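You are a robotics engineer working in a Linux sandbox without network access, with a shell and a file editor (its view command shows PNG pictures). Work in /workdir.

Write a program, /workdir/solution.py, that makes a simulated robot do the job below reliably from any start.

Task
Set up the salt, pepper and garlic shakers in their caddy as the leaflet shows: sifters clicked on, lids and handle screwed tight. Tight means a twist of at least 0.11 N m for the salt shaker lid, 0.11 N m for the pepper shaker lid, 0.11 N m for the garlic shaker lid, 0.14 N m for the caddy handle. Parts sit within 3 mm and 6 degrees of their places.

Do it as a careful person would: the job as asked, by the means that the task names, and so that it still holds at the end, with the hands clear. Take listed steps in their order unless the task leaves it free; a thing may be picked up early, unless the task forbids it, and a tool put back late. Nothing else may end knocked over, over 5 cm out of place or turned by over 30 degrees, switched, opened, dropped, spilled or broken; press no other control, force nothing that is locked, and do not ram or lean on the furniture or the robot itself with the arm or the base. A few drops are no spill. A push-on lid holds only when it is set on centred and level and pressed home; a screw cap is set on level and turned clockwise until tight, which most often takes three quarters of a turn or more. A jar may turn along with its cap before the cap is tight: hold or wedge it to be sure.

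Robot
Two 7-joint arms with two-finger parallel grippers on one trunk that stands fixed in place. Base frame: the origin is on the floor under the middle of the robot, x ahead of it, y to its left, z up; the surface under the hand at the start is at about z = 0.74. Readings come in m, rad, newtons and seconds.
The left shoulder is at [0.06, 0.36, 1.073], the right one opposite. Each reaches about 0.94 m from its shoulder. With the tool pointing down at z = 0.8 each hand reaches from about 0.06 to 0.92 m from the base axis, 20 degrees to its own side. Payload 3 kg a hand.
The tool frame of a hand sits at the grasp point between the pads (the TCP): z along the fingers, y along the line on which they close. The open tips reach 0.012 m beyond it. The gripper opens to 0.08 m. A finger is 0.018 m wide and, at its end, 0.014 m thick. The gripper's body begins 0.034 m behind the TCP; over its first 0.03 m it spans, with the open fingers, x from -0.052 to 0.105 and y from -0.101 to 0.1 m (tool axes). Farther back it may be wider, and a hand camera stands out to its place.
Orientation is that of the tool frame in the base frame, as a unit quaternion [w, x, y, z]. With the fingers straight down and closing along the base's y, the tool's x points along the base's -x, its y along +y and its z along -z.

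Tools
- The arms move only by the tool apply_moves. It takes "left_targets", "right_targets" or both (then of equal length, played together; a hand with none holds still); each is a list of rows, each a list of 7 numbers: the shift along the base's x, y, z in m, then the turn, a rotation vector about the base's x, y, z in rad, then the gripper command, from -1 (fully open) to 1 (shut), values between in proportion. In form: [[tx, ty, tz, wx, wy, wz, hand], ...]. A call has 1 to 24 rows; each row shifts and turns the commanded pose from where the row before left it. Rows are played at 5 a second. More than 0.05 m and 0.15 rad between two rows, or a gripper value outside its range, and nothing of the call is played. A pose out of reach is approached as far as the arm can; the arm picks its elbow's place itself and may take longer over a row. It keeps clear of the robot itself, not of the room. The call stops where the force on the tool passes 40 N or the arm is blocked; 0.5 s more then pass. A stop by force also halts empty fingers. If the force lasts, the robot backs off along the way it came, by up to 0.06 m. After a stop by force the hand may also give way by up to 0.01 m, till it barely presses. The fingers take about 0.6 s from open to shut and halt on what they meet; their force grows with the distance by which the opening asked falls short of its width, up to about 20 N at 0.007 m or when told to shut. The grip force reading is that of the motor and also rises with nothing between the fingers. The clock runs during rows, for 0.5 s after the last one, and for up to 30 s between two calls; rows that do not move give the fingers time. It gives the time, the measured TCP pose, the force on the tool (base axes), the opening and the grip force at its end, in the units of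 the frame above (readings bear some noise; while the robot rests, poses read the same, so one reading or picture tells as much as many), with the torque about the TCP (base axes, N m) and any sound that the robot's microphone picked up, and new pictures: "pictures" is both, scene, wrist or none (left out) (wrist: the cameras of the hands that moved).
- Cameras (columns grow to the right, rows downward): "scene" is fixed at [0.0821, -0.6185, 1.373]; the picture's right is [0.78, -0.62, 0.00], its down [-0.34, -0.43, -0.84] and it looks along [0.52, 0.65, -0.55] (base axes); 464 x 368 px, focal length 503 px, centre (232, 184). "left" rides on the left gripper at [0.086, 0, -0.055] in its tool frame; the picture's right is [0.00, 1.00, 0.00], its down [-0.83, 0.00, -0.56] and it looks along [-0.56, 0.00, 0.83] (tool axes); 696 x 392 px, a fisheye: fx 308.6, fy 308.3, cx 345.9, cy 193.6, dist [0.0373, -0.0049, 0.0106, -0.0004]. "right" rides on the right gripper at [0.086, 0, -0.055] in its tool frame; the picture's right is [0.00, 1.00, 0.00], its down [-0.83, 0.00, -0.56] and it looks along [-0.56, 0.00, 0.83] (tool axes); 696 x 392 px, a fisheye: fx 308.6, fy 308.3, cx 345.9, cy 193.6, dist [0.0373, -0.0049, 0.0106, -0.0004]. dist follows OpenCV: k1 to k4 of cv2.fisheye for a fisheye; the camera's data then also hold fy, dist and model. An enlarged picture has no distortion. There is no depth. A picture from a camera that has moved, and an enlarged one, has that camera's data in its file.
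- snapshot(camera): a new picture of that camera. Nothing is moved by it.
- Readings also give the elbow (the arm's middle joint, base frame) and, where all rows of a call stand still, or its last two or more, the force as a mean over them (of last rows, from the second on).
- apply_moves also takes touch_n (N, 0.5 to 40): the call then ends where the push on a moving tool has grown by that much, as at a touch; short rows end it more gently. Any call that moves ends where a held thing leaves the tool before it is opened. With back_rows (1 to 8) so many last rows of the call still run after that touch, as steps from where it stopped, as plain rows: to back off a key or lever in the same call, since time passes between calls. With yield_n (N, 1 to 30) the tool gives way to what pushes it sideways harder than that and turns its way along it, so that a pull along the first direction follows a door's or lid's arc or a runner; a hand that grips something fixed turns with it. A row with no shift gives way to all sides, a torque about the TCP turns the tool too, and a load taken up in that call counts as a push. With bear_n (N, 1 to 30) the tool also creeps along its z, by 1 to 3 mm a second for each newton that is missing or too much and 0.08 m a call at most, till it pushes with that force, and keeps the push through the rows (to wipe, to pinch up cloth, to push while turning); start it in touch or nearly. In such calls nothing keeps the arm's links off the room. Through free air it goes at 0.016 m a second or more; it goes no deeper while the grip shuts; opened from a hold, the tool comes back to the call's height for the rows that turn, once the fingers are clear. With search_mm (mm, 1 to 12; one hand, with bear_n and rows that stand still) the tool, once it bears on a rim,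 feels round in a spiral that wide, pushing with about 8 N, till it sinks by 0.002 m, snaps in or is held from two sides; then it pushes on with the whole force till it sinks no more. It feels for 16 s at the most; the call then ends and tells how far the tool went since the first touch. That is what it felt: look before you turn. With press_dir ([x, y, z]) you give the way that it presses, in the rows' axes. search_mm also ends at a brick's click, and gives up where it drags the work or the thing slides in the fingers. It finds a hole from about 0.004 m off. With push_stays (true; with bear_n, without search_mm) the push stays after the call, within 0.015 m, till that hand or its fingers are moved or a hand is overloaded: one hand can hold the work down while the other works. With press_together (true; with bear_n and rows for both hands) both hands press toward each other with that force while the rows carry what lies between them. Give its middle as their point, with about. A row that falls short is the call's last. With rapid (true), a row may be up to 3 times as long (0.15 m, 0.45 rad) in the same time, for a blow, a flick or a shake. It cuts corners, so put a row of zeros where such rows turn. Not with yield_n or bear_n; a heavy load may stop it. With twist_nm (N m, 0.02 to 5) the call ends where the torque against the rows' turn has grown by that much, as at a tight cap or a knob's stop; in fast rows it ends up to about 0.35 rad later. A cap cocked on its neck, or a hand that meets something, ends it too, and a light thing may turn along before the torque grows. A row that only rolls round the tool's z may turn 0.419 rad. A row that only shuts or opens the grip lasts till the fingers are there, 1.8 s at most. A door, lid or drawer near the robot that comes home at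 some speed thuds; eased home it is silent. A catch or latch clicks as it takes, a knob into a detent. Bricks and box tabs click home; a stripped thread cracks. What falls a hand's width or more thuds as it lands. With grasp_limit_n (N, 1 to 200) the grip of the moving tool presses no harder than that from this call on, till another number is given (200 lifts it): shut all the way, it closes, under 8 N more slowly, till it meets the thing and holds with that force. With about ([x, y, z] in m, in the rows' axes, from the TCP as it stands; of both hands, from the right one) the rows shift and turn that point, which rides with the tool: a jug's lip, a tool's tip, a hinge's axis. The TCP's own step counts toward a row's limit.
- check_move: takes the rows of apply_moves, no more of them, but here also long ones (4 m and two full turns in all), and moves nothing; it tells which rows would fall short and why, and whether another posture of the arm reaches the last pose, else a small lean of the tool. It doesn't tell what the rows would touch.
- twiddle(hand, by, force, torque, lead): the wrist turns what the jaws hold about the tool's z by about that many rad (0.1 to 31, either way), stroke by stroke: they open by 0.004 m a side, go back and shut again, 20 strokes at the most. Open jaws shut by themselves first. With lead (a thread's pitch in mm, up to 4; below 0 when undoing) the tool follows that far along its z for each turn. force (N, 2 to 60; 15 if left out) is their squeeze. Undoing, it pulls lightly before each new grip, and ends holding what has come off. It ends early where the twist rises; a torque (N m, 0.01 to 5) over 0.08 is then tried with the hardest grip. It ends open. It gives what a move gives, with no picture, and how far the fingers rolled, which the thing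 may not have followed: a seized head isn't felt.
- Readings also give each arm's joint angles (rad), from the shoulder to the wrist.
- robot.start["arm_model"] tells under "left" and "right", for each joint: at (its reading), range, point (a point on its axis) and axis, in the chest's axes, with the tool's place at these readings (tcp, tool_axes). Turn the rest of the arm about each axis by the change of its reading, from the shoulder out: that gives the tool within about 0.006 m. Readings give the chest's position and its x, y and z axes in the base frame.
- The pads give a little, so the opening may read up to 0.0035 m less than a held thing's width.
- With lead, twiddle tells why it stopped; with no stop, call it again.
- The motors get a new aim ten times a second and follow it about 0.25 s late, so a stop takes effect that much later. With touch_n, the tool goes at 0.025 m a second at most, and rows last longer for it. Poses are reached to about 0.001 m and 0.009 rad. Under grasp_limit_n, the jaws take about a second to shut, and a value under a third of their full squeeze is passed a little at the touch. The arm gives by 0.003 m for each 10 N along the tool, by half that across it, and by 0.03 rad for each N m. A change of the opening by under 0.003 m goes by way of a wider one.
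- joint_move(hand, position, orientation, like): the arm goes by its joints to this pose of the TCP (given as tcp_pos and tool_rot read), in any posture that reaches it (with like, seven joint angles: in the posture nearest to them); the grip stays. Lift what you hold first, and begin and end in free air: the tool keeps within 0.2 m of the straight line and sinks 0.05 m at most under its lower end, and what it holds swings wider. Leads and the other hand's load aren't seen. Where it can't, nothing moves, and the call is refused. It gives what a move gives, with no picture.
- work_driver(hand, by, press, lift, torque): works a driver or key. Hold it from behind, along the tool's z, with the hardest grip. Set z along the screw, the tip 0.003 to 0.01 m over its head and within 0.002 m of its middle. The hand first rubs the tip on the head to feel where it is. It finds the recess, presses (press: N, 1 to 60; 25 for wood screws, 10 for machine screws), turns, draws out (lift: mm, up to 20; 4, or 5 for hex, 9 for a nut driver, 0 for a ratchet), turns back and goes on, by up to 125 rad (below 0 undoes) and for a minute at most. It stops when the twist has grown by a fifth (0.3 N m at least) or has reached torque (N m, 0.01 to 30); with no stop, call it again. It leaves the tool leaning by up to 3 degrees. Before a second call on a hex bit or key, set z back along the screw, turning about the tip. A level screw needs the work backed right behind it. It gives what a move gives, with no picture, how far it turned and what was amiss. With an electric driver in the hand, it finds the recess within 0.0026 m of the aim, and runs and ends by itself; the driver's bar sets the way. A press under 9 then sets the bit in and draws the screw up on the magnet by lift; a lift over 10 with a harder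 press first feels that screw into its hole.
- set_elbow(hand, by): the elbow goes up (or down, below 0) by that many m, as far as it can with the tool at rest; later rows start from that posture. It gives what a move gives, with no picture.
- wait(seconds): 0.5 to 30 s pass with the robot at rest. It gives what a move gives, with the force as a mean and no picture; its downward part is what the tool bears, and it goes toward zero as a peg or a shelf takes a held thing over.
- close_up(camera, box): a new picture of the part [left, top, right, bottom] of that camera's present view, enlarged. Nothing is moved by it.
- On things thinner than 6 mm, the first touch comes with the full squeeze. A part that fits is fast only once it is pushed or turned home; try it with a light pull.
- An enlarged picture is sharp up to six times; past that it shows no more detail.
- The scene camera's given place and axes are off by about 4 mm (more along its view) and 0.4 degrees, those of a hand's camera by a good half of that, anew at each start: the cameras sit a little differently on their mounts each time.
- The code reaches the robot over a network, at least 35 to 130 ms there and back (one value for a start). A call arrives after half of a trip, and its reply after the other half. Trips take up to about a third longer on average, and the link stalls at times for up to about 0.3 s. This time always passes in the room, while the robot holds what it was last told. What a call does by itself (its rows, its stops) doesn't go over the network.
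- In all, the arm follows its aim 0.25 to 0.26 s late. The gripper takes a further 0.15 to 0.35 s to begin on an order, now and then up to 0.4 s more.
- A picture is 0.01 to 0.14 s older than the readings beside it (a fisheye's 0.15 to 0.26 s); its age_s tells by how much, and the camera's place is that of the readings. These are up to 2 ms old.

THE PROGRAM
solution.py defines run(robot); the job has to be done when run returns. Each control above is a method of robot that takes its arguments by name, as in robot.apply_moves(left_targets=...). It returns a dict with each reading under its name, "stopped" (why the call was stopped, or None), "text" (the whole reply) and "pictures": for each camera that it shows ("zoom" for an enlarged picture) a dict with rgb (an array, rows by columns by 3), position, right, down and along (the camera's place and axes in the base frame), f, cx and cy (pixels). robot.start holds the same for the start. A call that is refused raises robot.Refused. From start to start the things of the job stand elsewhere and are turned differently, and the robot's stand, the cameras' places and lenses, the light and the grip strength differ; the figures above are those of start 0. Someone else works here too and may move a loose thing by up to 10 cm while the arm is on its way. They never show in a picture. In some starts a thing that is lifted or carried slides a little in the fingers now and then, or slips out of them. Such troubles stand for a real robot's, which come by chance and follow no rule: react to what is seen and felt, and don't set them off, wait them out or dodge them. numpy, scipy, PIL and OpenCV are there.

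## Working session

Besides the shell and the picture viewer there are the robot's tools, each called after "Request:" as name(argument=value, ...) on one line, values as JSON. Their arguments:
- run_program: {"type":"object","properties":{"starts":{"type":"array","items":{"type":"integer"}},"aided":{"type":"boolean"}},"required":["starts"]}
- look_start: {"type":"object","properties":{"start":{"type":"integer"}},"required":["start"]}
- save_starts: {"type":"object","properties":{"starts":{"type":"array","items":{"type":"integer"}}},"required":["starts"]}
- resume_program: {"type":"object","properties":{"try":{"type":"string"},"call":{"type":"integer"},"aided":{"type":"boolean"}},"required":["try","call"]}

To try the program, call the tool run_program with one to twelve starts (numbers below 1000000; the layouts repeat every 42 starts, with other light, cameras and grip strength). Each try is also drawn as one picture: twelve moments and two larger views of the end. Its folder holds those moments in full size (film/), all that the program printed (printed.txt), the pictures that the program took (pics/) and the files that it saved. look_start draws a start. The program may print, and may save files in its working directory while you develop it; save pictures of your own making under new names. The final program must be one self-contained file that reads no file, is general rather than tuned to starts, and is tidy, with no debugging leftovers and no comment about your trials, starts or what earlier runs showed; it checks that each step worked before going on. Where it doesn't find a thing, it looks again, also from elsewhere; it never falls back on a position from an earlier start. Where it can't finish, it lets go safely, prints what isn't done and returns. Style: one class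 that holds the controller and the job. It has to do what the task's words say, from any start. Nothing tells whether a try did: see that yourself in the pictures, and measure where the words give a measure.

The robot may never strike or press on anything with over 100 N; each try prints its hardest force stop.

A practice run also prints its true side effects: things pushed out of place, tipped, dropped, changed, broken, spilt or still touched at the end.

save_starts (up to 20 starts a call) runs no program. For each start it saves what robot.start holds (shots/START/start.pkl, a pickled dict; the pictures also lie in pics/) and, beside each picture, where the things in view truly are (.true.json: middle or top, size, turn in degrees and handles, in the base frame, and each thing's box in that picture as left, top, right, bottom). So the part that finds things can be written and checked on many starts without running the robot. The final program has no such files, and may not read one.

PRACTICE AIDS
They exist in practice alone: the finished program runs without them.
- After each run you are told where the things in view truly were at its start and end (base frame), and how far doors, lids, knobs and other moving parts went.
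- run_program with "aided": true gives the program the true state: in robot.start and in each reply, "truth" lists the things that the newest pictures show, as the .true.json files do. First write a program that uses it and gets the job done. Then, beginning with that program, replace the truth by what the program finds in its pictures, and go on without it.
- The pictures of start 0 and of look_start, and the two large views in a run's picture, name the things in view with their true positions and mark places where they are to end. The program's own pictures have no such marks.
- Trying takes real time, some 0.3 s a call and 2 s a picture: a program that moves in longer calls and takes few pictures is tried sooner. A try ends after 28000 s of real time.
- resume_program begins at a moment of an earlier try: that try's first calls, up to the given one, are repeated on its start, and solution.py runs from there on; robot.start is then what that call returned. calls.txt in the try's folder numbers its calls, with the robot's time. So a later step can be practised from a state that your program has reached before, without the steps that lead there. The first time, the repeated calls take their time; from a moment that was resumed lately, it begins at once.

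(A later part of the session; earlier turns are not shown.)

```bash
cd /workdir && cp solution.py /tmp/sol_009.py && cut -c1-210 runs/009_start24/log.txt | head -130
```

```text
  #9 survey 
      caddy  at(628.5 24.5 762.0) t0.0 ERR(-1.5 -0.5 0.0) tt0 ty-90.0
      salt shaker  at(475.4 79.9 786.0) t0.0 ERR(2.4 -0.1 0.0) tt0 ty48.0
      pepper shaker  at(772.6 96.0 786.0) t0.0 ERR(-1.4 -1.0 0.0) tt0 ty-156.0
      garlic shaker  at(725.0 337.0 786.0) t0.0 ERR(0.0 0.0 0.0) tt0 ty-59.0
      salt sifter  at(504.0 -41.4 745.5) t0.0 ERR(-1.0 -1.4 0.5) tt0 ty101.0
      pepper sifter  at(737.2 -9.2 745.5) t0.0 ERR(-1.8 -1.2 0.5) tt0 ty-99.0
      garlic sifter  at(566.3 -127.3 754.5) t0.0 ERR(-0.7 -0.3 0.5) tt0 ty8.0
      salt shaker lid  at(622.1 -281.8 762.5) t0.0 ERR(-0.9 0.2 0.5) tt0 ty1.0
      pepper shaker lid  at(755.7 -93.2 763.2) t20.6 ERR(-2.3 0.8 4.2) tt17 ty134.0
      garlic shaker lid  at(555.1 -274.9 762.5) t0.0 ERR(-0.9 0.1 0.5) tt0 ty-15.0
      caddy handle  at(759.5 -223.1 810.5) t0.0 ERR(0.5 -0.1 0.5) tt0 ty25.0 s0.89 16.4s
#9 [10] install ======== salt shaker
  #9 plan left seat_goals h65.0 lam-0 lean0 tw0.66 st0.417  
  #13 inspect at(473.4 79.5 786.0) t0.0 ERR(0.4 -0.5 0.0) tt0 ty48.0 s0.73 
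  #15 inspect at(473.6 79.7 786.0) t0.0 ERR(0.6 -0.3 0.0) tt0 ty48.0 s0.84 
   #16 [38] apply_m left p[0.4722, 0.0812, 0.8121] F[0.0, 1.5, -0.2] M[0.0, 0.02, -0.03] w0.0549 
   #17 [39] apply_m left p[0.473, 0.0796, 0.8059] F[0.5, -0.1, -0.4] M[-0.01, 0.01, -0.01] w0.0549 
  #17 reach_for off(-0.6 -0.1 0.9)  
  #18 set_grip 0.0458  
  #21 find garlic sifter  at(566.3 -127.3 754.5) t0.0 ERR(-0.7 -0.3 0.5) tt0 ty8.0; salt shaker lid  at(622.1 -281.8 762.5) t0.0 ERR(-0.9 0.2 0.5) tt0 ty1.0; garlic shaker lid  at(555.1 -274.9 762.5) t0.0 ERR(-
  #22 measure_held at(620.0 96.7 940.9) t0.7 ERR(0.0 -0.3 -0.1) tt1 ty0.0 tcp-in-part(-0.3 0.1 66.0) axis[ 0.0022 -0.0034 -1.    ] s0.73 
  #23 measure caddy at(629.7 23.8 761.9) t0.0 ERR(-0.3 -1.2 -0.1) tt0 ty-90.0 s0.75 
   #25 [48] apply_m left p[0.6205, 0.0954, 0.8507] F[-0.1, -0.5, -1.8] M[0.03, 0.02, -0.03] w0.0458 
   #26 [50] apply_m left p[0.6218, 0.0956, 0.8169] F[1.1, -1.2, -1.5] M[-0.01, 0.02, -0.01] w0.0458 stopped in row 2 (left hand): touch
  #26 lower True off(1.2 0.1 0.0)  
  #29 check_seated at(621.1 95.7 797.3) t0.7 ERR(0.1 -1.3 0.3) tt0 ty0.0 misfit(0.4 0.5) True s0.73 
#29 [53] install ======== pepper shaker
  #29 plan left seat_goals h65.0 lam-0 lean0 tw1.54 st0.675  
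  #32 inspect at(774.7 97.3 786.0) t0.0 ERR(0.7 0.3 0.0) tt0 ty-156.0 s0.73 
  #34 inspect at(774.7 97.3 786.0) t0.0 ERR(0.7 0.3 0.0) tt0 ty-156.0 s0.84 
   #35 [62] apply_m left p[0.7731, 0.0971, 0.8114] F[0.7, -0.3, 0.3] M[0.03, -0.03, 0.01] w0.0548 
   #36 [63] apply_m left p[0.7758, 0.0967, 0.8056] F[-0.1, -0.4, 0.7] M[0.01, -0.05, -0.01] w0.0548 
  #36 reach_for off(1.1 -0.6 0.6)  
  #37 set_grip 0.0457  
  #40 find garlic sifter  at(566.3 -127.3 754.5) t0.0 ERR(-0.7 -0.3 0.5) tt0 ty8.0; salt shaker lid  at(622.1 -281.8 762.5) t0.0 ERR(-0.9 0.2 0.5) tt0 ty1.0; garlic shaker lid  at(555.1 -274.9 762.5) t0.0 ERR(-
  #41 measure_held at(621.5 24.5 937.9) t1.3 ERR(0.5 -0.5 -0.1) tt1 ty91.0 tcp-in-part(-1.8 0.2 69.0) axis[ 0.0246  0.0025 -0.9997] s0.73 
  #42 measure caddy at(629.6 23.8 762.0) t0.0 ERR(-0.4 -1.2 -0.0) tt0 ty-90.0 s0.86 
   #44 [74] apply_m left p[0.62, 0.0222, 0.8534] F[0.8, 0.0, -0.4] M[0.0, 0.02, -0.03] w0.0459 
   #45 [76] apply_m left p[0.6205, 0.0238, 0.8202] F[0.4, 0.1, 0.3] M[-0.04, 0.01, 0.02] w0.0459 stopped in row 2 (left hand): touch
  #45 lower True off(0.1 1.7 0.2)  
  #48 check_seated at(621.1 27.1 802.9) t1.6 ERR(0.1 1.1 5.9) tt0 ty90.0 misfit(3.2 5.9) False s0.55 
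  #48 plan left seat_goals h65.0 lam-0 lean2 tw-0.24 st0.560  
  #51 inspect at(621.2 27.4 803.3) t1.9 ERR(0.2 1.4 6.3) tt0 ty90.0 s0.55 
  #53 inspect at(620.5 25.1 795.0) t0.0 ERR(-0.5 -0.9 -2.0) tt0 ty90.0 s0.84 
   #54 [86] apply_m left p[0.6222, 0.0243, 0.8223] F[1.0, 0.7, -0.9] M[-0.01, 0.02, 0.01] w0.0553 
   #55 [87] apply_m left p[0.6203, 0.0258, 0.8146] F[1.1, 0.5, -0.1] M[0.01, -0.01, 0.02] w0.0553 
  #55 reach_for off(-0.2 0.7 0.6)  
  #56 set_grip 0.0457  
  #59 find garlic sifter  at(566.3 -127.3 754.5) t0.0 ERR(-0.7 -0.3 0.5) tt0 ty8.0; salt shaker lid  at(622.1 -281.8 762.5) t0.0 ERR(-0.9 0.2 0.5) tt0 ty1.0; garlic shaker lid  at(555.1 -274.9 762.5) t0.0 ERR(-
  #60 measure_held at(622.0 26.8 943.5) t0.4 ERR(-0.0 -0.2 -0.5) tt0 ty90.0 tcp-in-part(0.1 0.2 63.6) axis[ 0.0049 -0.0013 -1.    ] s0.72 
  #61 measure caddy at(629.3 24.0 761.6) t0.0 ERR(-0.7 -1.0 -0.4) tt0 ty-90.0 s0.88 
   #63 [94] apply_m left p[0.6205, 0.0238, 0.8479] F[0.1, 0.2, -0.7] M[0.0, -0.01, 0.04] w0.0457 
   #64 [97] apply_m left p[0.621, 0.0243, 0.8153] F[-0.5, -0.5, -1.2] M[0.01, -0.01, 0.04] w0.0457 stopped in row 2 (left hand): touch
  #64 lower True off(0.8 0.2 1.1)  
  #67 check_seated at(621.1 24.7 799.3) t1.2 ERR(0.1 -0.3 2.3) tt0 ty90.0 misfit(1.0 2.7) False s0.64 
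  #67 plan left seat_goals h65.0 lam-0 lean1 tw-0.25 st0.563  
  #70 inspect at(621.0 23.8 795.0) t0.0 ERR(-0.0 -1.2 -2.0) tt0 ty90.0 s0.73 
  #70 plan left seat_goals h65.0 lam-0 lean0 tw-0.25 st0.568  
!! #73 [103] inspect: the pepper shaker is not where it was best 0.33
  #75 find pepper shaker  at(622.0 23.1 795.0) t0.0 ERR(1.0 -1.9 -2.0) tt0 ty90.0 s0.71 
  #75 plan left seat_goals h65.0 lam-0 lean0 tw-0.26 st0.570  
  #78 inspect at(621.0 24.0 795.0) t0.0 ERR(-0.0 -1.0 -2.0) tt0 ty90.0 s0.73 
  #80 inspect at(621.4 24.0 795.0) t0.0 ERR(0.4 -1.0 -2.0) tt0 ty90.0 s0.82 
   #81 [116] apply_m left p[0.6203, 0.0243, 0.8218] F[-0.2, 0.2, 0.2] M[-0.01, -0.01, 0.0] w0.0546 
   #82 [117] apply_m left p[0.6211, 0.0229, 0.8145] F[-0.4, 0.4, -0.9] M[-0.01, -0.03, 0.02] w0.0546 
  #82 reach_for off(-0.3 -1.1 0.5)  
  #83 set_grip 0.0454  
  #86 find garlic sifter  at(566.3 -127.3 754.5) t0.0 ERR(-0.7 -0.3 0.5) tt0 ty8.0; salt shaker lid  at(622.1 -281.8 762.5) t0.0 ERR(-0.9 0.2 0.5) tt0 ty1.0; garlic shaker lid  at(555.1 -274.9 762.5) t0.0 ERR(-
  #87 measure_held at(620.4 24.4 942.4) t0.4 ERR(0.4 0.4 0.4) tt0 ty90.0 tcp-in-part(1.7 -0.2 63.5) axis[ 0.0103  0.0019 -0.9999] s0.73 
  #88 measure caddy at(629.5 24.2 761.9) t0.0 ERR(-0.5 -0.8 -0.1) tt0 ty-90.0 s0.86 
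   #90 [124] apply_m left p[0.6185, 0.0229, 0.8499] F[-0.5, 0.0, -1.4] M[0.0, -0.02, -0.01] w0.0454 
   #91 [127] apply_m left p[0.6214, 0.0235, 0.8148] F[0.1, -0.5, -0.7] M[0.0, -0.01, 0.0] w0.0454 stopped in row 2 (left hand): touch
  #91 lower True off(1.1 1.0 0.4)  
  #94 check_seated at(620.2 25.2 796.9) t0.3 ERR(-0.8 -0.8 -0.1) tt0 ty90.0 misfit(1.1 0.0) True s0.73 
#94 [130] install ======== garlic shaker
  #94 plan left seat_goals h65.0 lam-0 lean0 tw-0.17 st0.581  
  #97 inspect at(727.4 338.4 786.6) t4.6 ERR(2.4 1.4 0.6) tt0 ty-59.0 s0.53 
  #97 plan left seat_goals h65.0 lam-0 lean5 tw-0.17 st0.568  
  #100 inspect at(724.7 336.6 786.0) t0.0 ERR(-0.3 -0.4 0.0) tt0 ty-59.0 s0.73 
  #100 plan left seat_goals h65.0 lam-0 lean0 tw-0.21 st0.580  
  #103 inspect at(724.7 336.6 786.0) t0.0 ERR(-0.3 -0.4 0.0) tt0 ty-59.0 s0.73 
  #105 inspect at(724.8 336.6 786.0) t0.0 ERR(-0.2 -0.4 -0.0) tt0 ty-59.0 s0.84 
   #106 [141] apply_m left p[0.7248, 0.337, 0.8123] F[0.1, -0.6, -0.8] M[-0.02, 0.01, 0.01] w0.0546 
   #107 [142] apply_m left p[0.725, 0.3359, 0.8038] F[0.1, -0.3, 0.2] M[0.0, -0.01, 0.01] w0.0546 
  #107 reach_for off(0.2 -0.7 -1.2)  
  #108 set_grip 0.046  
  #111 find salt shaker lid  at(622.1 -281.8 762.5) t0.0 ERR(-0.9 0.2 0.5) tt0 ty1.0; garlic shaker lid  at(555.1 -274.9 762.5) t0.0 ERR(-0.9 0.1 0.5) tt0 ty-15.0 s0.21 
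!! #112 [148] measure_held: the garlic shaker is not seen in the fingers best 0.24
  #116 measure_held at(380.8 -19.0 946.9) t27.8 ERR(-0.2 1.0 19.9) tt2 ty-90.0 tcp-in-part(7.9 0.3 55.7) axis[ 0.4653 -0.043  -0.8841] s0.30 
  #119 measure_held at(381.2 -18.4 938.7) t7.4 ERR(1.2 -6.4 14.7) tt26 ty-91.0 tcp-in-part(8.3 0.2 60.8) axis[ 0.3546 -0.0853 -0.9311] s0.35 
   #121 [158] apply_m left p[0.38, -0.0271, 0.8204] F[-0.4, -0.4, -1.0] M[-0.02, -0.03, 0.02] w0.0452 stopped in row 1 (left hand): touch
   #122 [159] apply_m left p[0.3798, -0.0274, 0.8204] F[-0.8, -0.4, 0.2] M[-0.05, -0.07, -0.05] w0.0452 stopped in row 1 (left hand): touch
  #122 lower True off(-0.4 0.9 19.6)  
  #124 plan left seat_goals h65.0 lam-0 lean0 tw0.09 st0.410  
  #126 find garlic shaker  at(373.7 54.2 799.8) t147.6 ERR(-0.3 50.2 13.8) tt0 ty-91.0; pepper sifter  at(737.2 -9.2 745.5) t0.0 ERR(-1.8 -1.2 0.5) tt0 ty-99.0 s0.55 
!! #127 [164] inspect: the garlic shaker is not where it was best 0.36
  #129 find garlic shaker LOST at(373.7 54.2 799.8) t147.6 ERR(-0.3 50.2 13.8) tt0 ty-91.0 s0.44 
  #138 survey 
      caddy  at(628.7 24.8 762.0) t0.0 ERR(-1.3 -0.2 0.0) tt0 ty-90.0
      garlic shaker  at(372.8 5.6 786.0) t0.0 ERR(-1.2 1.6 0.0) tt0 ty-91.0
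      salt sifter  at(504.3 -41.4 745.5) t0.0 ERR(-0.7 -1.4 0.5) tt0 ty101.0
      pepper sifter  at(736.7 -9.4 745.5) t0.0 ERR(-2.3 -1.4 0.5) tt0 ty-99.0
      garlic sifter  at(566.2 -127.6 754.5) t0.0 ERR(-0.8 -0.6 0.5) tt0 ty8.0
      salt shaker lid  at(622.0 -282.0 762.5) t0.0 ERR(-1.0 0.0 0.5) tt0 ty1.0
      pepper shaker lid  at(754.7 -93.3 763.5) t21.3 ERR(-3.3 0.7 4.5) tt17 ty134.0
      garlic shaker lid  at(555.2 -274.9 762.5) t0.0 ERR(-0.8 0.1 0.5) tt0 ty-15.0
      caddy handle  at(759.4 -223.1 810.5) t0.0 ERR(0.4 -0.1 0.5) tt0 ty25.0 s0.71 9.3s
  #138 plan left seat_goals h65.0 lam-0 lean0 tw0.02 st0.390  
  #141 find pepper sifter  at(736.7 -9.4 745.5) t0.0 ERR(-2.3 -1.4 0.5) tt0 ty-99.0 s0.00 
  #142 inspect at(373.3 3.9 786.0) t0.0 ERR(-0.7 -0.1 0.0) tt0 ty-91.0 s0.73 
  #144 inspect at(373.3 3.9 786.0) t0.0 ERR(-0.7 -0.1 0.0) tt0 ty-91.0 s0.84 
   #145 [202] apply_m left p[0.3731, 0.0042, 0.814] F[0.0, 0.0, 0.0] M[0.03, 0.03, 0.01] w0.055 
   #146 [203] apply_m left p[0.3731, 0.0044, 0.8048] F[0.8, -0.3, -0.4] M[0.0, 0.01, 0.01] w0.055 
  #146 reach_for off(-0.2 0.5 -0.2)  
  #147 set_grip 0.0455  
  #150 find salt shaker lid  at(622.0 -282.0 762.5) t0.0 ERR(-1.0 0.0 0.5) tt0 ty1.0; garlic shaker lid  at(555.2 -274.9 762.5) t0.0 ERR(-0.8 0.1 0.5) tt0 ty-15.0 s0.43 
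  #151 measure_held at(620.9 -46.9 939.8) t0.5 ERR(-0.1 0.1 -0.2) tt1 ty-90.0 tcp-in-part(0.1 -0.1 64.9) axis[ 0.0112 -0.0042 -0.9999] s0.73 
  #152 measure caddy at(629.5 24.0 761.8) t0.0 ERR(-0.5 -1.0 -0.2) tt0 ty-90.0 s0.88 
   #154 [212] apply_m left p[0.6202, -0.0473, 0.8499] F[0.5, 0.6, -1.6] M[0.0, -0.01, -0.02] w0.0454 
   #155 [214] apply_m left p[0.6202, -0.0471, 0.8204] F[0.0, 0.3, -0.3] M[-0.03, 0.0, -0.04] w0.0454 stopped in row 2 (left hand): touch
  #155 lower False off(0.0 0.9 4.7)  
  #157 find salt shaker lid  at(622.0 -282.0 762.5) t0.0 ERR(-1.0 0.0 0.5) tt0 ty1.0; garlic shaker lid  at(555.2 -274.9 762.5) t0.0 ERR(-0.8 0.1 0.5) tt0 ty-15.0 s0.23 
  #158 measure_held at(620.6 -45.5 934.9) t0.5 ERR(-0.4 -0.5 -0.1) tt0 ty-90.0 tcp-in-part(0.2 -0.1 69.2) axis[ 0.0131  0.0011 -0.9999] s0.73 
  #159 measure caddy at(629.5 24.1 761.9) t0.0 ERR(-0.5 -0.9 -0.1) tt0 ty-90.0 s0.90 
   #161 [219] apply_m left p[0.6202, -0.0479, 0.8537] F[-0.4, 0.0, -1.3] M[0.01, 0.0, 0.0] w0.0454 
   #162 [221] apply_m left p[0.6202, -0.0466, 0.8205] F[-0.4, -0.1, -1.7] M[-0.02, -0.01, -0.04] w0.0454 stopped in row 2 (left hand): touch
  #162 lower True off(0.2 1.2 0.3)  
  #165 check_seated at(619.6 -47.2 797.3) t0.4 ERR(-0.4 -1.2 0.3) tt0 ty-90.0 misfit(0.8 0.4) True s0.73 
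#165 [224] install ======== salt sifter
```

```bash
cd /workdir && awk '/======== salt shaker lid/{f=1} f' runs/009_start13/log.txt | cut -c1-230 | head -60; tail -1 runs/009_start*/log.txt
```

```text
#129 [199] install ======== salt shaker lid
  #129 plan left seat_goals h17.5 lam-0 lean0 tw-0.40 st0.643  1.3s
  #133 inspect at(491.8 -218.2 753.5) t0.0 ERR(-0.2 0.8 0.5) tt0 ty62.0 s0.73 
  #135 inspect at(491.8 -218.6 753.5) t0.0 ERR(-0.2 0.4 0.5) tt0 ty62.0 s0.72 
   #136 [214] apply_m left p[0.4928, -0.2194, 0.7663] F[-0.7, -0.1, -0.5] M[0.03, -0.01, -0.01] w0.052 
   #137 [216] apply_m left p[0.4919, -0.2183, 0.7585] F[0.9, 0.3, 0.6] M[0.02, 0.0, 0.01] w0.052 
  #137 reach_for off(0.1 0.3 1.0)  
  #138 set_grip 0.0415  
  #141 find garlic shaker lid  at(591.8 -152.2 762.5) t0.0 ERR(-0.2 0.8 0.5) tt0 ty-113.0; caddy handle  at(694.7 -183.0 801.5) t0.0 ERR(-0.3 -7.0 -8.5) tt0 ty123.0 s0.14 
  #142 measure_held at(620.2 147.0 908.6) t1.0 ERR(0.2 -0.0 -0.4) tt0 ty102.0 tcp-in-part(0.3 0.5 18.5) axis[-0.0193 -0.0021 -0.9998] s0.62 
  #143 measure salt shaker at(620.7 147.6 797.1) t0.3 ERR(-0.3 -0.4 0.1) tt0 ty-90.0 s0.73 
   #145 [226] apply_m left p[0.6209, 0.1488, 0.8702] F[0.1, 0.4, -0.6] M[0.0, -0.01, -0.02] w0.0415 
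   #146 [228] apply_m left p[0.6204, 0.148, 0.8453] F[-0.4, -0.7, 0.6] M[0.02, 0.08, 0.0] w0.0415 stopped in row 2 (left hand): touch
  #146 lower True off(-0.2 -0.4 -0.5)  
!! #149 [231] measure: the salt shaker is not where it was best 0.00
  #151 find caddy  at(630.0 74.2 762.0) t0.0 ERR(0.0 -0.8 0.0) tt0 ty-90.0; salt shaker lid  at(570.0 150.2 777.3) t67.8 ERR(-101.0 2.2 -50.7) tt52 ty97.0 s0.81 
  #151 plan right lying_goals h-1.0 lam-120 lean52 tw0.92 st0.564  3.0s
  #156 inspect at(569.0 153.4 777.1) t79.3 ERR(-102.0 5.4 -50.9) tt52 ty97.0 s0.47 
  #156 plan right lying_goals h-1.7 lam-128 lean48 tw0.99 st0.566  2.8s
!! #159 [254] inspect: the salt shaker lid is not where it was best 0.35
  #163 find salt shaker lid  at(677.5 147.4 822.4) t24.4 ERR(6.5 -0.6 -5.6) tt52 ty97.0 s0.78 
  #163 plan left seat_goals h17.5 lam-0 lean24 tw1.14 st0.654  
  #166 inspect at(671.4 147.8 828.2) t54.3 ERR(0.4 -0.2 0.2) tt52 ty97.0 s0.77 
  #166 plan left standing_goals h20.3 lam30 lean24 tw1.09 st0.653  1.6s
  #169 inspect at(671.5 147.9 828.2) t54.2 ERR(0.5 -0.1 0.2) tt52 ty97.0 s0.77 
  #171 inspect at(671.4 147.9 828.1) t54.0 ERR(0.4 -0.1 0.1) tt52 ty97.0 s0.87 
   #172 [278] apply_m left p[0.6387, 0.1762, 0.8652] F[0.3, 1.2, -0.3] M[0.02, -0.04, 0.08] w0.052 stopped in row 14 (left hand): touch
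!! #172 [278] reach_for: the fingers met something beside the salt shaker lid best 0.00
  #174 plan left standing_goals h20.3 lam-30 lean25 tw-1.91 st0.659  1.9s
  #177 inspect at(675.4 145.6 821.4) t43.1 ERR(1.4 -0.4 -1.6) tt58 ty96.0 s0.80 
  #177 plan left seat_goals h19.4 lam15 lean28 tw1.01 st0.664  
  #181 inspect at(673.8 145.8 823.8) t60.2 ERR(-0.2 -0.2 0.8) tt58 ty96.0 s0.74 
  #181 plan left standing_goals h20.4 lam-38 lean24 tw-1.92 st0.659  1.8s
  #185 inspect at(675.6 145.5 821.7) t42.7 ERR(1.6 -0.5 -1.3) tt58 ty96.0 s0.80 
  #185 plan left seat_goals h19.4 lam15 lean28 tw0.99 st0.664  
  #189 inspect at(673.9 145.8 823.8) t60.0 ERR(-0.1 -0.2 0.8) tt58 ty96.0 s0.75 
  #189 plan left standing_goals h20.4 lam-38 lean24 tw-1.92 st0.658  1.8s
  #192 inspect at(673.9 145.9 823.2) t59.6 ERR(-0.1 -0.1 0.2) tt58 ty96.0 s0.82 
   #193 [323] apply_m left p[0.6682, 0.1613, 0.8697] F[1.2, 0.4, 0.5] M[-0.01, 0.03, 0.0] w0.052 stopped in row 11 (left hand): touch
!! #193 [323] reach_for: the fingers met something beside the salt shaker lid best 0.00
  #195 plan left standing_goals h20.4 lam-38 lean23 tw-1.90 st0.657  1.8s
  #198 inspect at(674.3 148.0 823.6) t43.2 ERR(1.3 -0.0 -1.4) tt56 ty94.0 s0.81 
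  #198 plan left seat_goals h19.4 lam15 lean29 tw0.98 st0.664  
  #202 inspect at(672.9 148.3 825.4) t57.8 ERR(-0.1 0.3 0.4) tt56 ty94.0 s0.79 
  #202 plan left standing_goals h20.4 lam-38 lean22 tw-1.91 st0.648  1.6s
  #206 inspect at(673.5 147.5 824.6) t53.9 ERR(0.5 -0.5 -0.4) tt56 ty94.0 s0.77 
  #208 inspect at(674.9 147.4 823.9) t42.9 ERR(1.9 -0.6 -1.1) tt56 ty94.0 s0.84 
   #209 [353] apply_m left p[0.667, 0.1633, 0.8702] F[-0.5, -0.7, 0.3] M[0.0, -0.03, 0.03] w0.0518 stopped in row 13 (left hand): touch
!! #209 [353] reach_for: the fingers met something beside the salt shaker lid best 0.00
  #211 plan left seat_goals h19.4 lam15 lean28 tw1.01 st0.662  
  #214 inspect at(672.8 147.2 824.9) t58.2 ERR(-0.2 0.2 0.9) tt57 ty94.0 s0.78 
  #214 plan left standing_goals h20.4 lam-38 lean22 tw-1.91 st0.650  1.6s
  #218 inspect at(674.7 147.5 822.5) t40.7 ERR(1.7 0.5 -1.5) tt57 ty94.0 s0.79 
  #218 plan left seat_goals h19.4 lam15 lean26 tw1.05 st0.661  
  #222 inspect at(672.7 147.1 824.8) t58.2 ERR(-0.3 0.1 0.8) tt57 ty94.0 s0.79 
  #222 plan left standing_goals h20.4 lam-38 lean22 tw-1.91 st0.650  1.9s
  #226 inspect at(674.3 147.7 822.7) t41.2 ERR(1.3 0.7 -1.3) tt57 ty94.0 s0.80 
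  #226 plan left seat_goals h19.4 lam15 lean26 tw1.06 st0.663  
  #229 inspect at(672.8 147.4 824.4) t57.9 ERR(-0.2 0.4 0.4) tt57 ty94.0 s0.83 
   #230 [396] apply_m left p[0.6662, 0.1661, 0.8716] F[2.0, -1.2, 1.7] M[0.02, -0.03, -0.01] w0.0518 stopped in row 12 (left hand): touchtail: option used in invalid context -- 1
```

```bash
cd /workdir && ls && ls runs | tail -20 && wc -l src/* && cat src/p1_geometry.py
```

```text
build.sh
dev
pics
runs
shots
solution.py
src
src_old
start0
v
002_start1
005_start1
006_start0
007_start24
007_start66
008_start0
008_start10
008_start11
008_start16
008_start19
008_start2
008_start23
008_start25
008_start30
008_start34
008_start35
008_start41
009_start0
009_start13
009_start24
  175 src/p1_geometry.py
  280 src/p2_vision.py
  261 src/p3_survey.py
   99 src/p4_arm.py
  605 src/p5_job.py
 1420 total
"""Sets up the salt, pepper and garlic shakers in their caddy, as the leaflet shows.

The hand cameras find every part by fitting the outline of its shape to the edges in
the pictures. Grasps are chosen on a height map of the table. Lengths are in metres,
except in the tables of shapes, and poses are 4 x 4 matrices in the base frame.
"""
from functools import cache
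from itertools import product
from types import SimpleNamespace

import cv2
import numpy as np
from scipy.spatial import ConvexHull
from scipy.spatial.transform import Rotation

MM = 0.001
TABLE = 0.74
BOARD = 0.009
UP = np.array([0.0, 0.0, 1.0])
SIDE = {'left': 1, 'right': -1}
SPICES = ('salt', 'pepper', 'garlic')

# What lies inside an edge: a spice's colour in print, that colour in glossy plastic (add GLOSSY),
# something dark, the handle's wood, its ferrule, or anything at all.
BLUE, RED, GREEN, GLOSSY, DARK, WALNUT, BRASS, ANY = 0, 1, 2, 3, 6, 7, 8, 9
WOOD = (0.19, -0.25)
COLOUR = dict(zip(SPICES, (BLUE, RED, GREEN)))

# Shapes, in mm. A part's frame has its origin in the middle of its base and z along its axis.
# Round parts are given as (height, radius) from the base up.
PROFILE = {
    'sifter': [(0, 17.3), (9.8, 17.45), (11, 16.3)],
    'lid': [(0, 21.65), (24.3, 21.55), (27, 18.8)],
    'handle': [(0, 13.25), (17.7, 13.35), (18, 12.45), (59.3, 8.75), (95, 10.9), (101, 14.85), (116, 14.85),
               (123, 9.9)],
}
HEIGHT = {'jar': 0.092, 'sifter': 0.011, 'lid': 0.027, 'handle': 0.123, 'caddy': 0.044, 'pads': 0}
LABEL = SimpleNamespace(plane=23.3, half=18.0, foot=32.3, band=54.4, top=65.35)
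FILLING = SimpleNamespace(radius=13.35, z=89.6)
# The caddy's x runs from the salt's pocket to the garlic's, its y from the labels to the stud.
POCKET = {spice: np.array([x, -9, 11]) * MM for spice, x in zip(SPICES, (-72, 0, 72))}
STUD = np.array([0, 50.9, 30.5]) * MM
TAG = SimpleNamespace(half=30.0, low=(-65.6, 21.2), high=(-45.2, 37.1))
RIM = SimpleNamespace(z=39.55, back=24.75, end=105.3, pocket=26.45)
STUD_PROFILE = [(0, 3), (13.2, 3)]
# The straight edges of an open finger's dark pad, in the tool frame.
PAD_LINES = np.array([[(9, 49.5, 10.19), (9, 41.5, 10.02)], [(9, 49.36, -4.5), (9, 49.24, 8.5)],
                      [(-8, 48.16, -5), (8, 48.17, -5)], [(-9, 40.5, -4.46), (-9, 47.5, -4.67)]])
# The hand camera's nominal pose in the tool frame.
MOUNT = np.array([[0, -0.82698, -0.56223, 0.0857], [1, 0, 0, 0], [0, -0.56223, 0.82698, -0.0542], [0, 0, 0, 1]])


# ---------------------------------------------------------------- geometry

def unit(v):
    return v / np.maximum(np.linalg.norm(v, axis=-1, keepdims=True), 1e-12)


def wrap(angle):
    return (angle + np.pi) % (2 * np.pi) - np.pi


def turn(vector):
    return cv2.Rodrigues(np.asarray(vector, float))[0]


def turn_vector(matrix):
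    return Rotation.from_matrix(matrix).as_rotvec()


def swing(a, b):
    """The shortest turn, as a vector, from direction a to direction b."""
    normal = np.cross(a, b)
    if np.linalg.norm(normal) < 1e-9:
        normal = np.cross(a, [0.6, 0.8, 0.1]) * 1e-9
    return unit(normal) * np.arctan2(np.linalg.norm(normal), a @ b)


def frame(rotation=np.eye(3), position=(0, 0, 0)):
    pose = np.eye(4)
    pose[:3, :3], pose[:3, 3] = rotation, position
    return pose


def moved(pose, shift):
    return frame(pose[:3, :3], pose[:3, 3] + shift)


def turned(pose, vector, about):
    rotation = turn(vector)
    return frame(rotation @ pose[:3, :3], about + rotation @ (pose[:3, 3] - about))


def place(pose, points):
    return np.asarray(points) @ pose[:3, :3].T + pose[:3, 3]


def local(pose, points):
    return (np.asarray(points) - pose[:3, 3]) @ pose[:3, :3]


def tilt(pose):
    return np.arccos(np.clip(pose[2, 2], -1, 1))


def middle(kind, pose):
    return place(pose, UP * HEIGHT[kind] / 2)


def ring(count):
    angles = np.arange(count) * 2 * np.pi / count
    return np.column_stack([np.cos(angles), np.sin(angles), np.zeros(count)])


def box(xs, ys, zs):
    return np.array(list(product(xs, ys, zs)), float) * MM


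def drum(radius, low, high):
    return np.vstack([ring(12) * radius + UP * z for z in (low, high)]) * MM


def blocks(kind):
    """A part as a few convex blocks, each given by its corners."""
    if kind == 'caddy':
        return [box((-106, 106), (-55, 25), (0, 40)), box((-106, 106), (-69, -55), (0, 30)),
                box((-19, 19), (25, 69), (0, 11)), drum(11, 0, 44) + STUD * [1, 1, 0]]
    if kind == 'jar':
        return [box((-23, 23), (-23, 23), (0, 71)), drum(16, 71, 92)]
    if kind == 'handle':
        return [drum(12, 0, 85), drum(15, 85, 123)]
    return [drum(PROFILE[kind][0][1], 0, HEIGHT[kind] / MM)]


def resting(kind, pose, level=TABLE):
    """The pose, raised or lowered until the part stands on the given level."""
    return moved(pose, UP * (level - place(pose, np.vstack(blocks(kind)))[:, 2].min()))


def gripper_blocks(opening):
    """The two pads, the two upper fingers, and the body with the camera, in the tool frame."""
    w = opening / 2 / MM
    pad = box((-9, 9), (w, w + 14.5), (-9, 12.5))
    finger = box((-11, 11), (w + 2, w + 17), (-38, -9))
    finger[::2, 1] += 10 * MM
    mirror = [1, -1, 1]
    return [pad, pad * mirror, finger, finger * mirror,
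            box((-23, 23), (-103, 103), (-120, -34)), box((-53, -23), (-10, 10), (-92, -34)),
            box((73, 110), (-15, 15), (-88, -44)), box((23, 110), (-15, 15), (-100, -65)),
            box((-47, 47), (-47, 47), (-200, -110))]



def solids(convex):
    """The planes that bound a list of convex blocks, and the row at which each block's begin."""
    far_below = box((0, 1), (0, 1), (-9001, -9000))
    planes = [np.unique(ConvexHull(block).equations.round(6), axis=0) for block in convex or [far_below]]
    return SimpleNamespace(planes=np.vstack(planes), starts=np.cumsum([0] + [len(p) for p in planes[:-1]]))


NOTHING = solids([])


def gaps(others, points):
    """How far each point lies outside each of the solids."""
    return np.maximum.reduceat(points @ others.planes[:, :3].T + others.planes[:, 3], others.starts, -1)


def hidden(others, eye, points):
    """Which points lie behind one of the solids, or within a millimetre of that."""
    near, far = (p @ others.planes[:, :3].T + others.planes[:, 3] - MM for p in (eye, points))
    crossing = near / (near - far + 1e-12)
    enter = np.maximum.reduceat(np.where(near > 0, np.where(far > 0, 1, crossing), 0), others.starts, -1)
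    leave = np.minimum.reduceat(np.where((near <= 0) & (far > 0), crossing, 1), others.starts, -1)
    return (enter < leave).any(-1)
```

```bash
cd /workdir && cat src/p2_vision.py
```

```text
# ---------------------------------------------------------------- pictures

def chroma(rgb):
    """Log red over green, log blue over green, and log brightness."""
    logs = np.log(rgb + 4)
    return logs[..., 0] - logs[..., 1], logs[..., 2] - logs[..., 1], logs.mean(-1)


def tints(rgb):
    """How blue, red and green each pixel is, from 0 to 1."""
    a, b, _ = chroma(rgb)
    pure = np.stack([1.5 * np.minimum(b, -a), np.minimum(a, a + 1.5 * b), 1.5 * np.minimum(-a, -b)], -1)
    return np.clip((pure - 0.05) / 0.4, 0, 1)


def features(rgb):
    """For each kind of edge but the last, a value that falls across it from the inside out."""
    a, b, light = chroma(rgb)
    off_wood = (np.stack([a, b], -1) - WOOD) @ [[-0.7, 0.7, -0.85], [0.7, 0.7, -0.5]]
    pure = tints(rgb)
    rest = np.stack([-2 * light, np.minimum(6 * a + 2.2 * b, 2.2), np.clip(-2.5 * b - 0.8, 0, 1)], -1)
    return np.concatenate([pure, 0.7 * np.clip(off_wood / 0.25, 0, 1) + 0.45 * pure, rest], -1)


def white_balance(pictures):
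    """Gains that give the wood, which fills most of these pictures, its usual colour."""
    a, b, _ = chroma(np.concatenate([p['rgb'][::3, ::3] for p in pictures]).astype('f4'))
    wood = (a - b > 0.25) & (a - b < 0.8)
    return np.exp([WOOD[0] - np.median(a[wood]), 0, WOOD[1] - np.median(b[wood])]).astype('f4')


def make_view(picture, gains, camera, hand_blocks=()):
    """A picture with its camera's pose and a mask of what neither the hand nor the lens's rim hides."""
    view = SimpleNamespace(
        rgb=cv2.GaussianBlur(picture['rgb'].astype('f4') * gains, (0, 0), 0.7),
        pose=camera, eye=camera[:3, 3], dist=picture.get('dist'),
        focal=np.array([picture['f'], picture.get('fy', picture['f'])]),
        centre=np.array([picture['cx'], picture['cy']]) - 0.5)
    mask = np.ones(view.rgb.shape[:2], 'u1')
    for block in hand_blocks:
        if local(camera, block)[:, 2].min() > 0.01:
            cv2.fillConvexPoly(mask, cv2.convexHull(np.round(project(view, block)).astype('i4')), 0)
    if view.dist is not None:
        rows, columns = np.ogrid[:mask.shape[0], :mask.shape[1]]
        mask[np.hypot(columns - view.centre[0], rows - view.centre[1]) > 1.1 * view.focal[0]] = 0
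    mask[[0, -1]] = mask[:, [0, -1]] = 0
    view.mask = cv2.erode(mask, np.ones((7, 7))) > 0
    return view


def fisheye_factor(view, angle):
    return np.polyval([*view.dist[::-1], 1], angle ** 2)


def project(view, points):
    p = local(view.pose, points)
    if view.dist is None:
        scale = 1 / np.maximum(p[..., 2], 1e-3)
    else:
        off_axis = np.hypot(p[..., 0], p[..., 1]) + 1e-12
        angle = np.arctan2(off_axis, p[..., 2])
        scale = angle * fisheye_factor(view, np.minimum(angle, 1.3)) / off_axis
    return p[..., :2] * scale[..., None] * view.focal + view.centre


def on_level(view, pixels, z):
    """Where the rays through pixels meet the height z."""
    xy = (np.asarray(pixels) - view.centre) / view.focal
    if view.dist is not None:
        angle = radius = np.linalg.norm(xy, axis=-1, keepdims=True) + 1e-12
        for _ in range(5):
            angle = radius / fisheye_factor(view, angle)
        xy = xy * np.tan(np.minimum(angle, 1.5)) / radius
    rays = np.concatenate([xy, np.ones_like(xy[..., :1])], -1) @ view.pose[:3, :3].T
    return view.eye + rays * (z - view.eye[2]) / np.minimum(rays[..., 2:], -1e-3)


def sample(image, pixels):
    grid = np.ascontiguousarray(pixels, 'f4')
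    return cv2.remap(image, grid, None, cv2.INTER_LINEAR, borderMode=cv2.BORDER_REPLICATE)


def shows(view, points):
    pixels = np.clip(project(view, points), 0, np.array(view.mask.shape[::-1]) - 1).astype(int)
    return view.mask[pixels[..., 1], pixels[..., 0]]


# ---------------------------------------------------------------- outlines
# An outline is an array with a row for each edge point: its place, the edge's direction
# (the inside lies to the left of it), and what the inside looks like.

def edge_rows(points, directions, inside):
    return np.column_stack([points, unit(directions), np.broadcast_to(inside, len(points))])


def path_edges(corners, inside, spacing=3):
    """Edge points along a path through corners given in mm."""
    rows = []
    for a, b in zip(np.array(corners[:-1], float), np.array(corners[1:], float)):
        length = np.linalg.norm(b - a)
        steps = np.linspace(1.5 / length, 1 - 1.5 / length, int(length / spacing) + 1)[:, None]
        rows.append(edge_rows((a + (b - a) * steps) * MM, np.tile(b - a, (len(steps), 1)), inside))
    return np.vstack(rows)


def circle_edges(radius, z, inside, count, sense=1):
    spokes = ring(count)
    return edge_rows((spokes * radius + UP * z) * MM, sense * np.cross(UP, spokes), inside)


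def silhouette(profile, eye, inside):
    """The outline of a round part seen from eye, without what the part itself hides."""
    z, r = np.array(profile, float).T * MM
    spokes = ring(int(10 + 1.8 * r.max() / MM))
    slope = np.diff(r) / np.diff(z)
    facing = (spokes @ eye)[:, None] - r[:-1] - slope * (eye[2] - z[:-1]) > 0
    facing = np.column_stack([np.full(len(spokes), eye[2] < z[0]), facing,
                              np.full(len(spokes), eye[2] > z[-1])])
    i, k = np.nonzero(facing[:, 1:] != facing[:, :-1])
    points = [spokes[i] * r[k, None] + UP * z[k, None]]
    directions = [np.cross(UP, spokes[i]) * np.where(facing[i, k + 1], 1, -1)[:, None]]
    heights = np.arange(z[0] + 1.2 * MM, z[-1] - MM, 2.5 * MM)
    k = np.searchsorted(z, heights) - 1
    radii = np.interp(heights, z, r)
    cosine = (radii + slope[k] * (eye[2] - heights)) / max(np.hypot(*eye[:2]), 1e-6)
    side = np.abs(cosine) < 0.97
    for sense in (1, -1):
        angle = np.arctan2(eye[1], eye[0]) + sense * np.arccos(cosine[side])
        out = np.column_stack([np.cos(angle), np.sin(angle), 0 * angle])
        points.append(out * radii[side, None] + UP * heights[side, None])
        directions.append(sense * (out * slope[k][side, None] + UP))
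    points, directions = np.vstack(points), np.vstack(directions)
    rays = eye - points
    along = (np.r_[z, heights] - points[:, 2:]) / (rays[:, 2:] + 1e-12)
    miss = np.linalg.norm(points[:, None, :2] + along[..., None] * rays[:, None, :2], axis=2) - np.r_[r, radii]
    free = miss.min(1) > -0.05 * MM
    return edge_rows(points[free], directions[free], inside)


def jar_face(colour):
    y, x = -LABEL.plane, LABEL.half
    band = [(-x, y, LABEL.band), (x, y, LABEL.band), (x, y, LABEL.top), (-x, y, LABEL.top)]
    paper = [band[0], (-x, y, LABEL.foot), (x, y, LABEL.foot), band[1]]
    return np.vstack([path_edges(band + band[:1], colour, 2.5), path_edges(paper, ANY, 5)])


def caddy_tags():
    rows = []
    for spice in SPICES:
        left, right = POCKET[spice][0] / MM + np.array([-1, 1]) * TAG.half
        corners = [(left, *TAG.low), (right, *TAG.low), (right, *TAG.high), (left, *TAG.high)]
        rows.append(path_edges(corners + corners[:1], COLOUR[spice], 4))
    return np.vstack(rows)


def caddy_rim():
    x, y, z = RIM.end, RIM.back, RIM.z
    square = RIM.pocket * np.array([(1, 1, 0), (-1, 1, 0), (-1, -1, 0), (1, -1, 0), (1, 1, 0)])
    paths = [[(x, -34, z), (x, y, z), (-x, y, z), (-x, -34, z)]]
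    paths += [square + [*pocket[:2] / MM, z] for pocket in POCKET.values()]
    return np.vstack([path_edges(path, ANY, 6) for path in paths])


PAD_EDGES = np.vstack([path_edges(line, DARK, 0.8) for line in [*PAD_LINES, *PAD_LINES[:, ::-1] * [1, -1, 1]]])
JAR_FACES = {colour: jar_face(colour) for colour in COLOUR.values()}
CADDY_TAGS = caddy_tags()
CADDY_RIM = caddy_rim()


def facing_quarters(eye, least):
    """The turns that bring a jar's first face to each of those that face eye by at least that cosine."""
    quarters = [turn(UP * k * np.pi / 2) for k in range(4)]
    return [q for q in quarters if -unit(eye @ q - np.array([0, -LABEL.plane, LABEL.band]) * MM)[1] > least]


def outline(kind, colour, view, pose):
    """The edges of a part that face a camera and are large enough for it, in the part's frame."""
    eye = local(pose, view.eye)
    pixel = np.linalg.norm(eye) / view.focal[0]
    rows = [np.zeros((0, 7))]
    if kind == 'pads':
        rows.append(PAD_EDGES)
    elif kind == 'caddy':
        if unit(eye - CADDY_TAGS[:, :3].mean(0)) @ [0, -0.62, 0.79] > 0.2:
            rows.append(CADDY_TAGS)
        rows.append(CADDY_RIM)
        if pixel < 0.5 * MM:
            rows.append(silhouette(STUD_PROFILE, eye - STUD, ANY) + [*STUD, 0, 0, 0, 0])
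    elif kind == 'jar':
        face = JAR_FACES[colour]
        for quarter in facing_quarters(eye, max(0.15, pixel / (4.5 * MM))):
            rows.append(edge_rows(face[:, :3] @ quarter.T, face[:, 3:6] @ quarter.T, face[:, 6]))
        if unit(eye - UP * HEIGHT[kind])[2] > 0.4:
            rows.append(circle_edges(FILLING.radius, FILLING.z, ANY, 24))
    elif kind == 'handle':
        z = PROFILE[kind][1][0]
        body, collar = silhouette(PROFILE[kind], eye, WALNUT), circle_edges(12.45, 18, BRASS, 32, sense=-1)
        body[body[:, 2] < (z + 0.1) * MM, 6] = BRASS
        rows += [body, collar[unit(collar[:, :2]) @ unit(eye - UP * z * MM)[:2] > 0.2]]
    else:
        rows.append(silhouette(PROFILE[kind], eye, colour + GLOSSY))
        if kind == 'sifter' and eye[2] > 0.04 and pixel < 0.5 * MM:
            rows.append(circle_edges(1.7, HEIGHT[kind] / MM, colour, 8, sense=-1))
    return np.vstack(rows)


# ---------------------------------------------------------------- fitting

def find_edges(view, others, pose, edges, reach):
    """Seeks the picture's edge across each point of an outline, up to reach away.

    Returns the points in view, their outward normals, the edges' offsets along these,
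    how clear each edge is (0 to 1), the size of a pixel there and the kind of each edge.
    """
    points = place(pose, edges[:, :3])
    keep = shows(view, points) & ~hidden(others, view.eye, points)
    points, edges = points[keep], edges[keep]
    if not len(points):
        return (points, points, *np.zeros((4, 0)))
    inside = edges[:, 6].astype(int)
    normals = unit(np.cross(edges[:, 3:6] @ pose[:3, :3].T, view.eye - points))
    pixels = project(view, points)
    across = project(view, points + normals * MM) - pixels
    pixel = MM / np.linalg.norm(across, axis=1)
    span = max(reach / np.median(pixel), 1.5)
    step = max(span / 24, 0.75, 0.12 * MM / np.median(pixel))
    count = int(np.ceil(span / step))
    offsets = np.arange(-count - 3, count + 4) * step
    rgb = sample(view.rgb, pixels[:, None] + unit(across)[:, None] * offsets[:, None])
    rise = np.linalg.norm(rgb[:, 2:] - rgb[:, :-2], axis=2)
    rows = np.arange(len(points))
    value, logs = features(rgb)[rows, :, np.minimum(inside, BRASS)], np.log(rgb + 12)
    fall = np.where((inside == ANY)[:, None], 3 * np.abs(logs[:, 1:-5] - logs[:, 5:-1]).max(2),
                    value[:, :-6] - value[:, 6:])
    fall = np.clip(fall, 0, 1) * ((rise[:, 2:-2] >= rise[:, 1:-3]) & (rise[:, 2:-2] >= rise[:, 3:-1]))
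    best = np.argmax(fall * rise[:, 2:-2] ** 0.2 / (1 + (offsets[3:-3] / span) ** 2), axis=1)
    clear = np.clip(fall[rows, best] / 0.2 - 0.4, 0, 1)
    before, peak, after = (rise[rows, best + k] for k in (1, 2, 3))
    fraction = np.clip((after - before) / np.maximum(2 * (2 * peak - before - after), 1e-6), -0.5, 0.5)
    return points, normals, (offsets[best + 3] + fraction * step) * pixel, clear, pixel, inside


def robust_step(rows, offsets, weights, scale, stiffness, drift):
    """The change of pose that meets most offsets, under a prior from which it has drifted so far."""
    step = np.zeros(6)
    for width in (3, 1.5, 1):
        w = weights / (1 + ((offsets - rows @ step) / (scale * width)) ** 2) ** 2
        step = np.linalg.solve((rows.T * w) @ rows + stiffness, (rows.T * w) @ offsets - stiffness @ drift)
    return step


LOOSE = (0.03, 0.03, 0.03, 0.5, 0.5, 0.5)
LEVEL = (0.03, 0.03, 0.002, 1e-3, 1e-3, 0.5)


def fit(views, kind, colour, pose, reaches, others=NOTHING, spread=LOOSE, axes=np.eye(3)):
    """Fits a part's outline to views, seeking edges within each of reaches (mm) in turn.

    spread is how far the pose may be off, as shifts and turns along axes. Returns the pose
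    and its support: about the share of the outline in view that lies on edges.
    """
    basis = np.kron(np.eye(2), axes)
    stiffness = basis @ np.diag(np.array(spread) ** -2.0) @ basis.T
    drift = np.zeros(6)
    for reach in reaches:
        found = [find_edges(view, others, pose, outline(kind, colour, view, pose), reach * MM)
                 for view in views]
        points, normals, offsets, clear, pixel, inside = map(np.concatenate, zip(*found))
        if clear.sum() < 6:
            return pose, 0.0
        centre = middle(kind, pose)
        rows = np.hstack([normals, np.cross(points - centre, normals)])
        scale = np.maximum(reach * MM / 2.5, pixel)
        step = robust_step(rows, offsets, clear / scale ** 2, scale, stiffness, drift)
        pose, drift = moved(turned(pose, step[3:], centre), step[:3]), drift + step
    met = clear * (np.abs(offsets - rows @ step) < 0.25 * MM + 0.6 * pixel)
    counted = inside == colour if kind == 'jar' else inside >= 0
    return pose, met[counted].sum() / (counted.sum() + 15)
```

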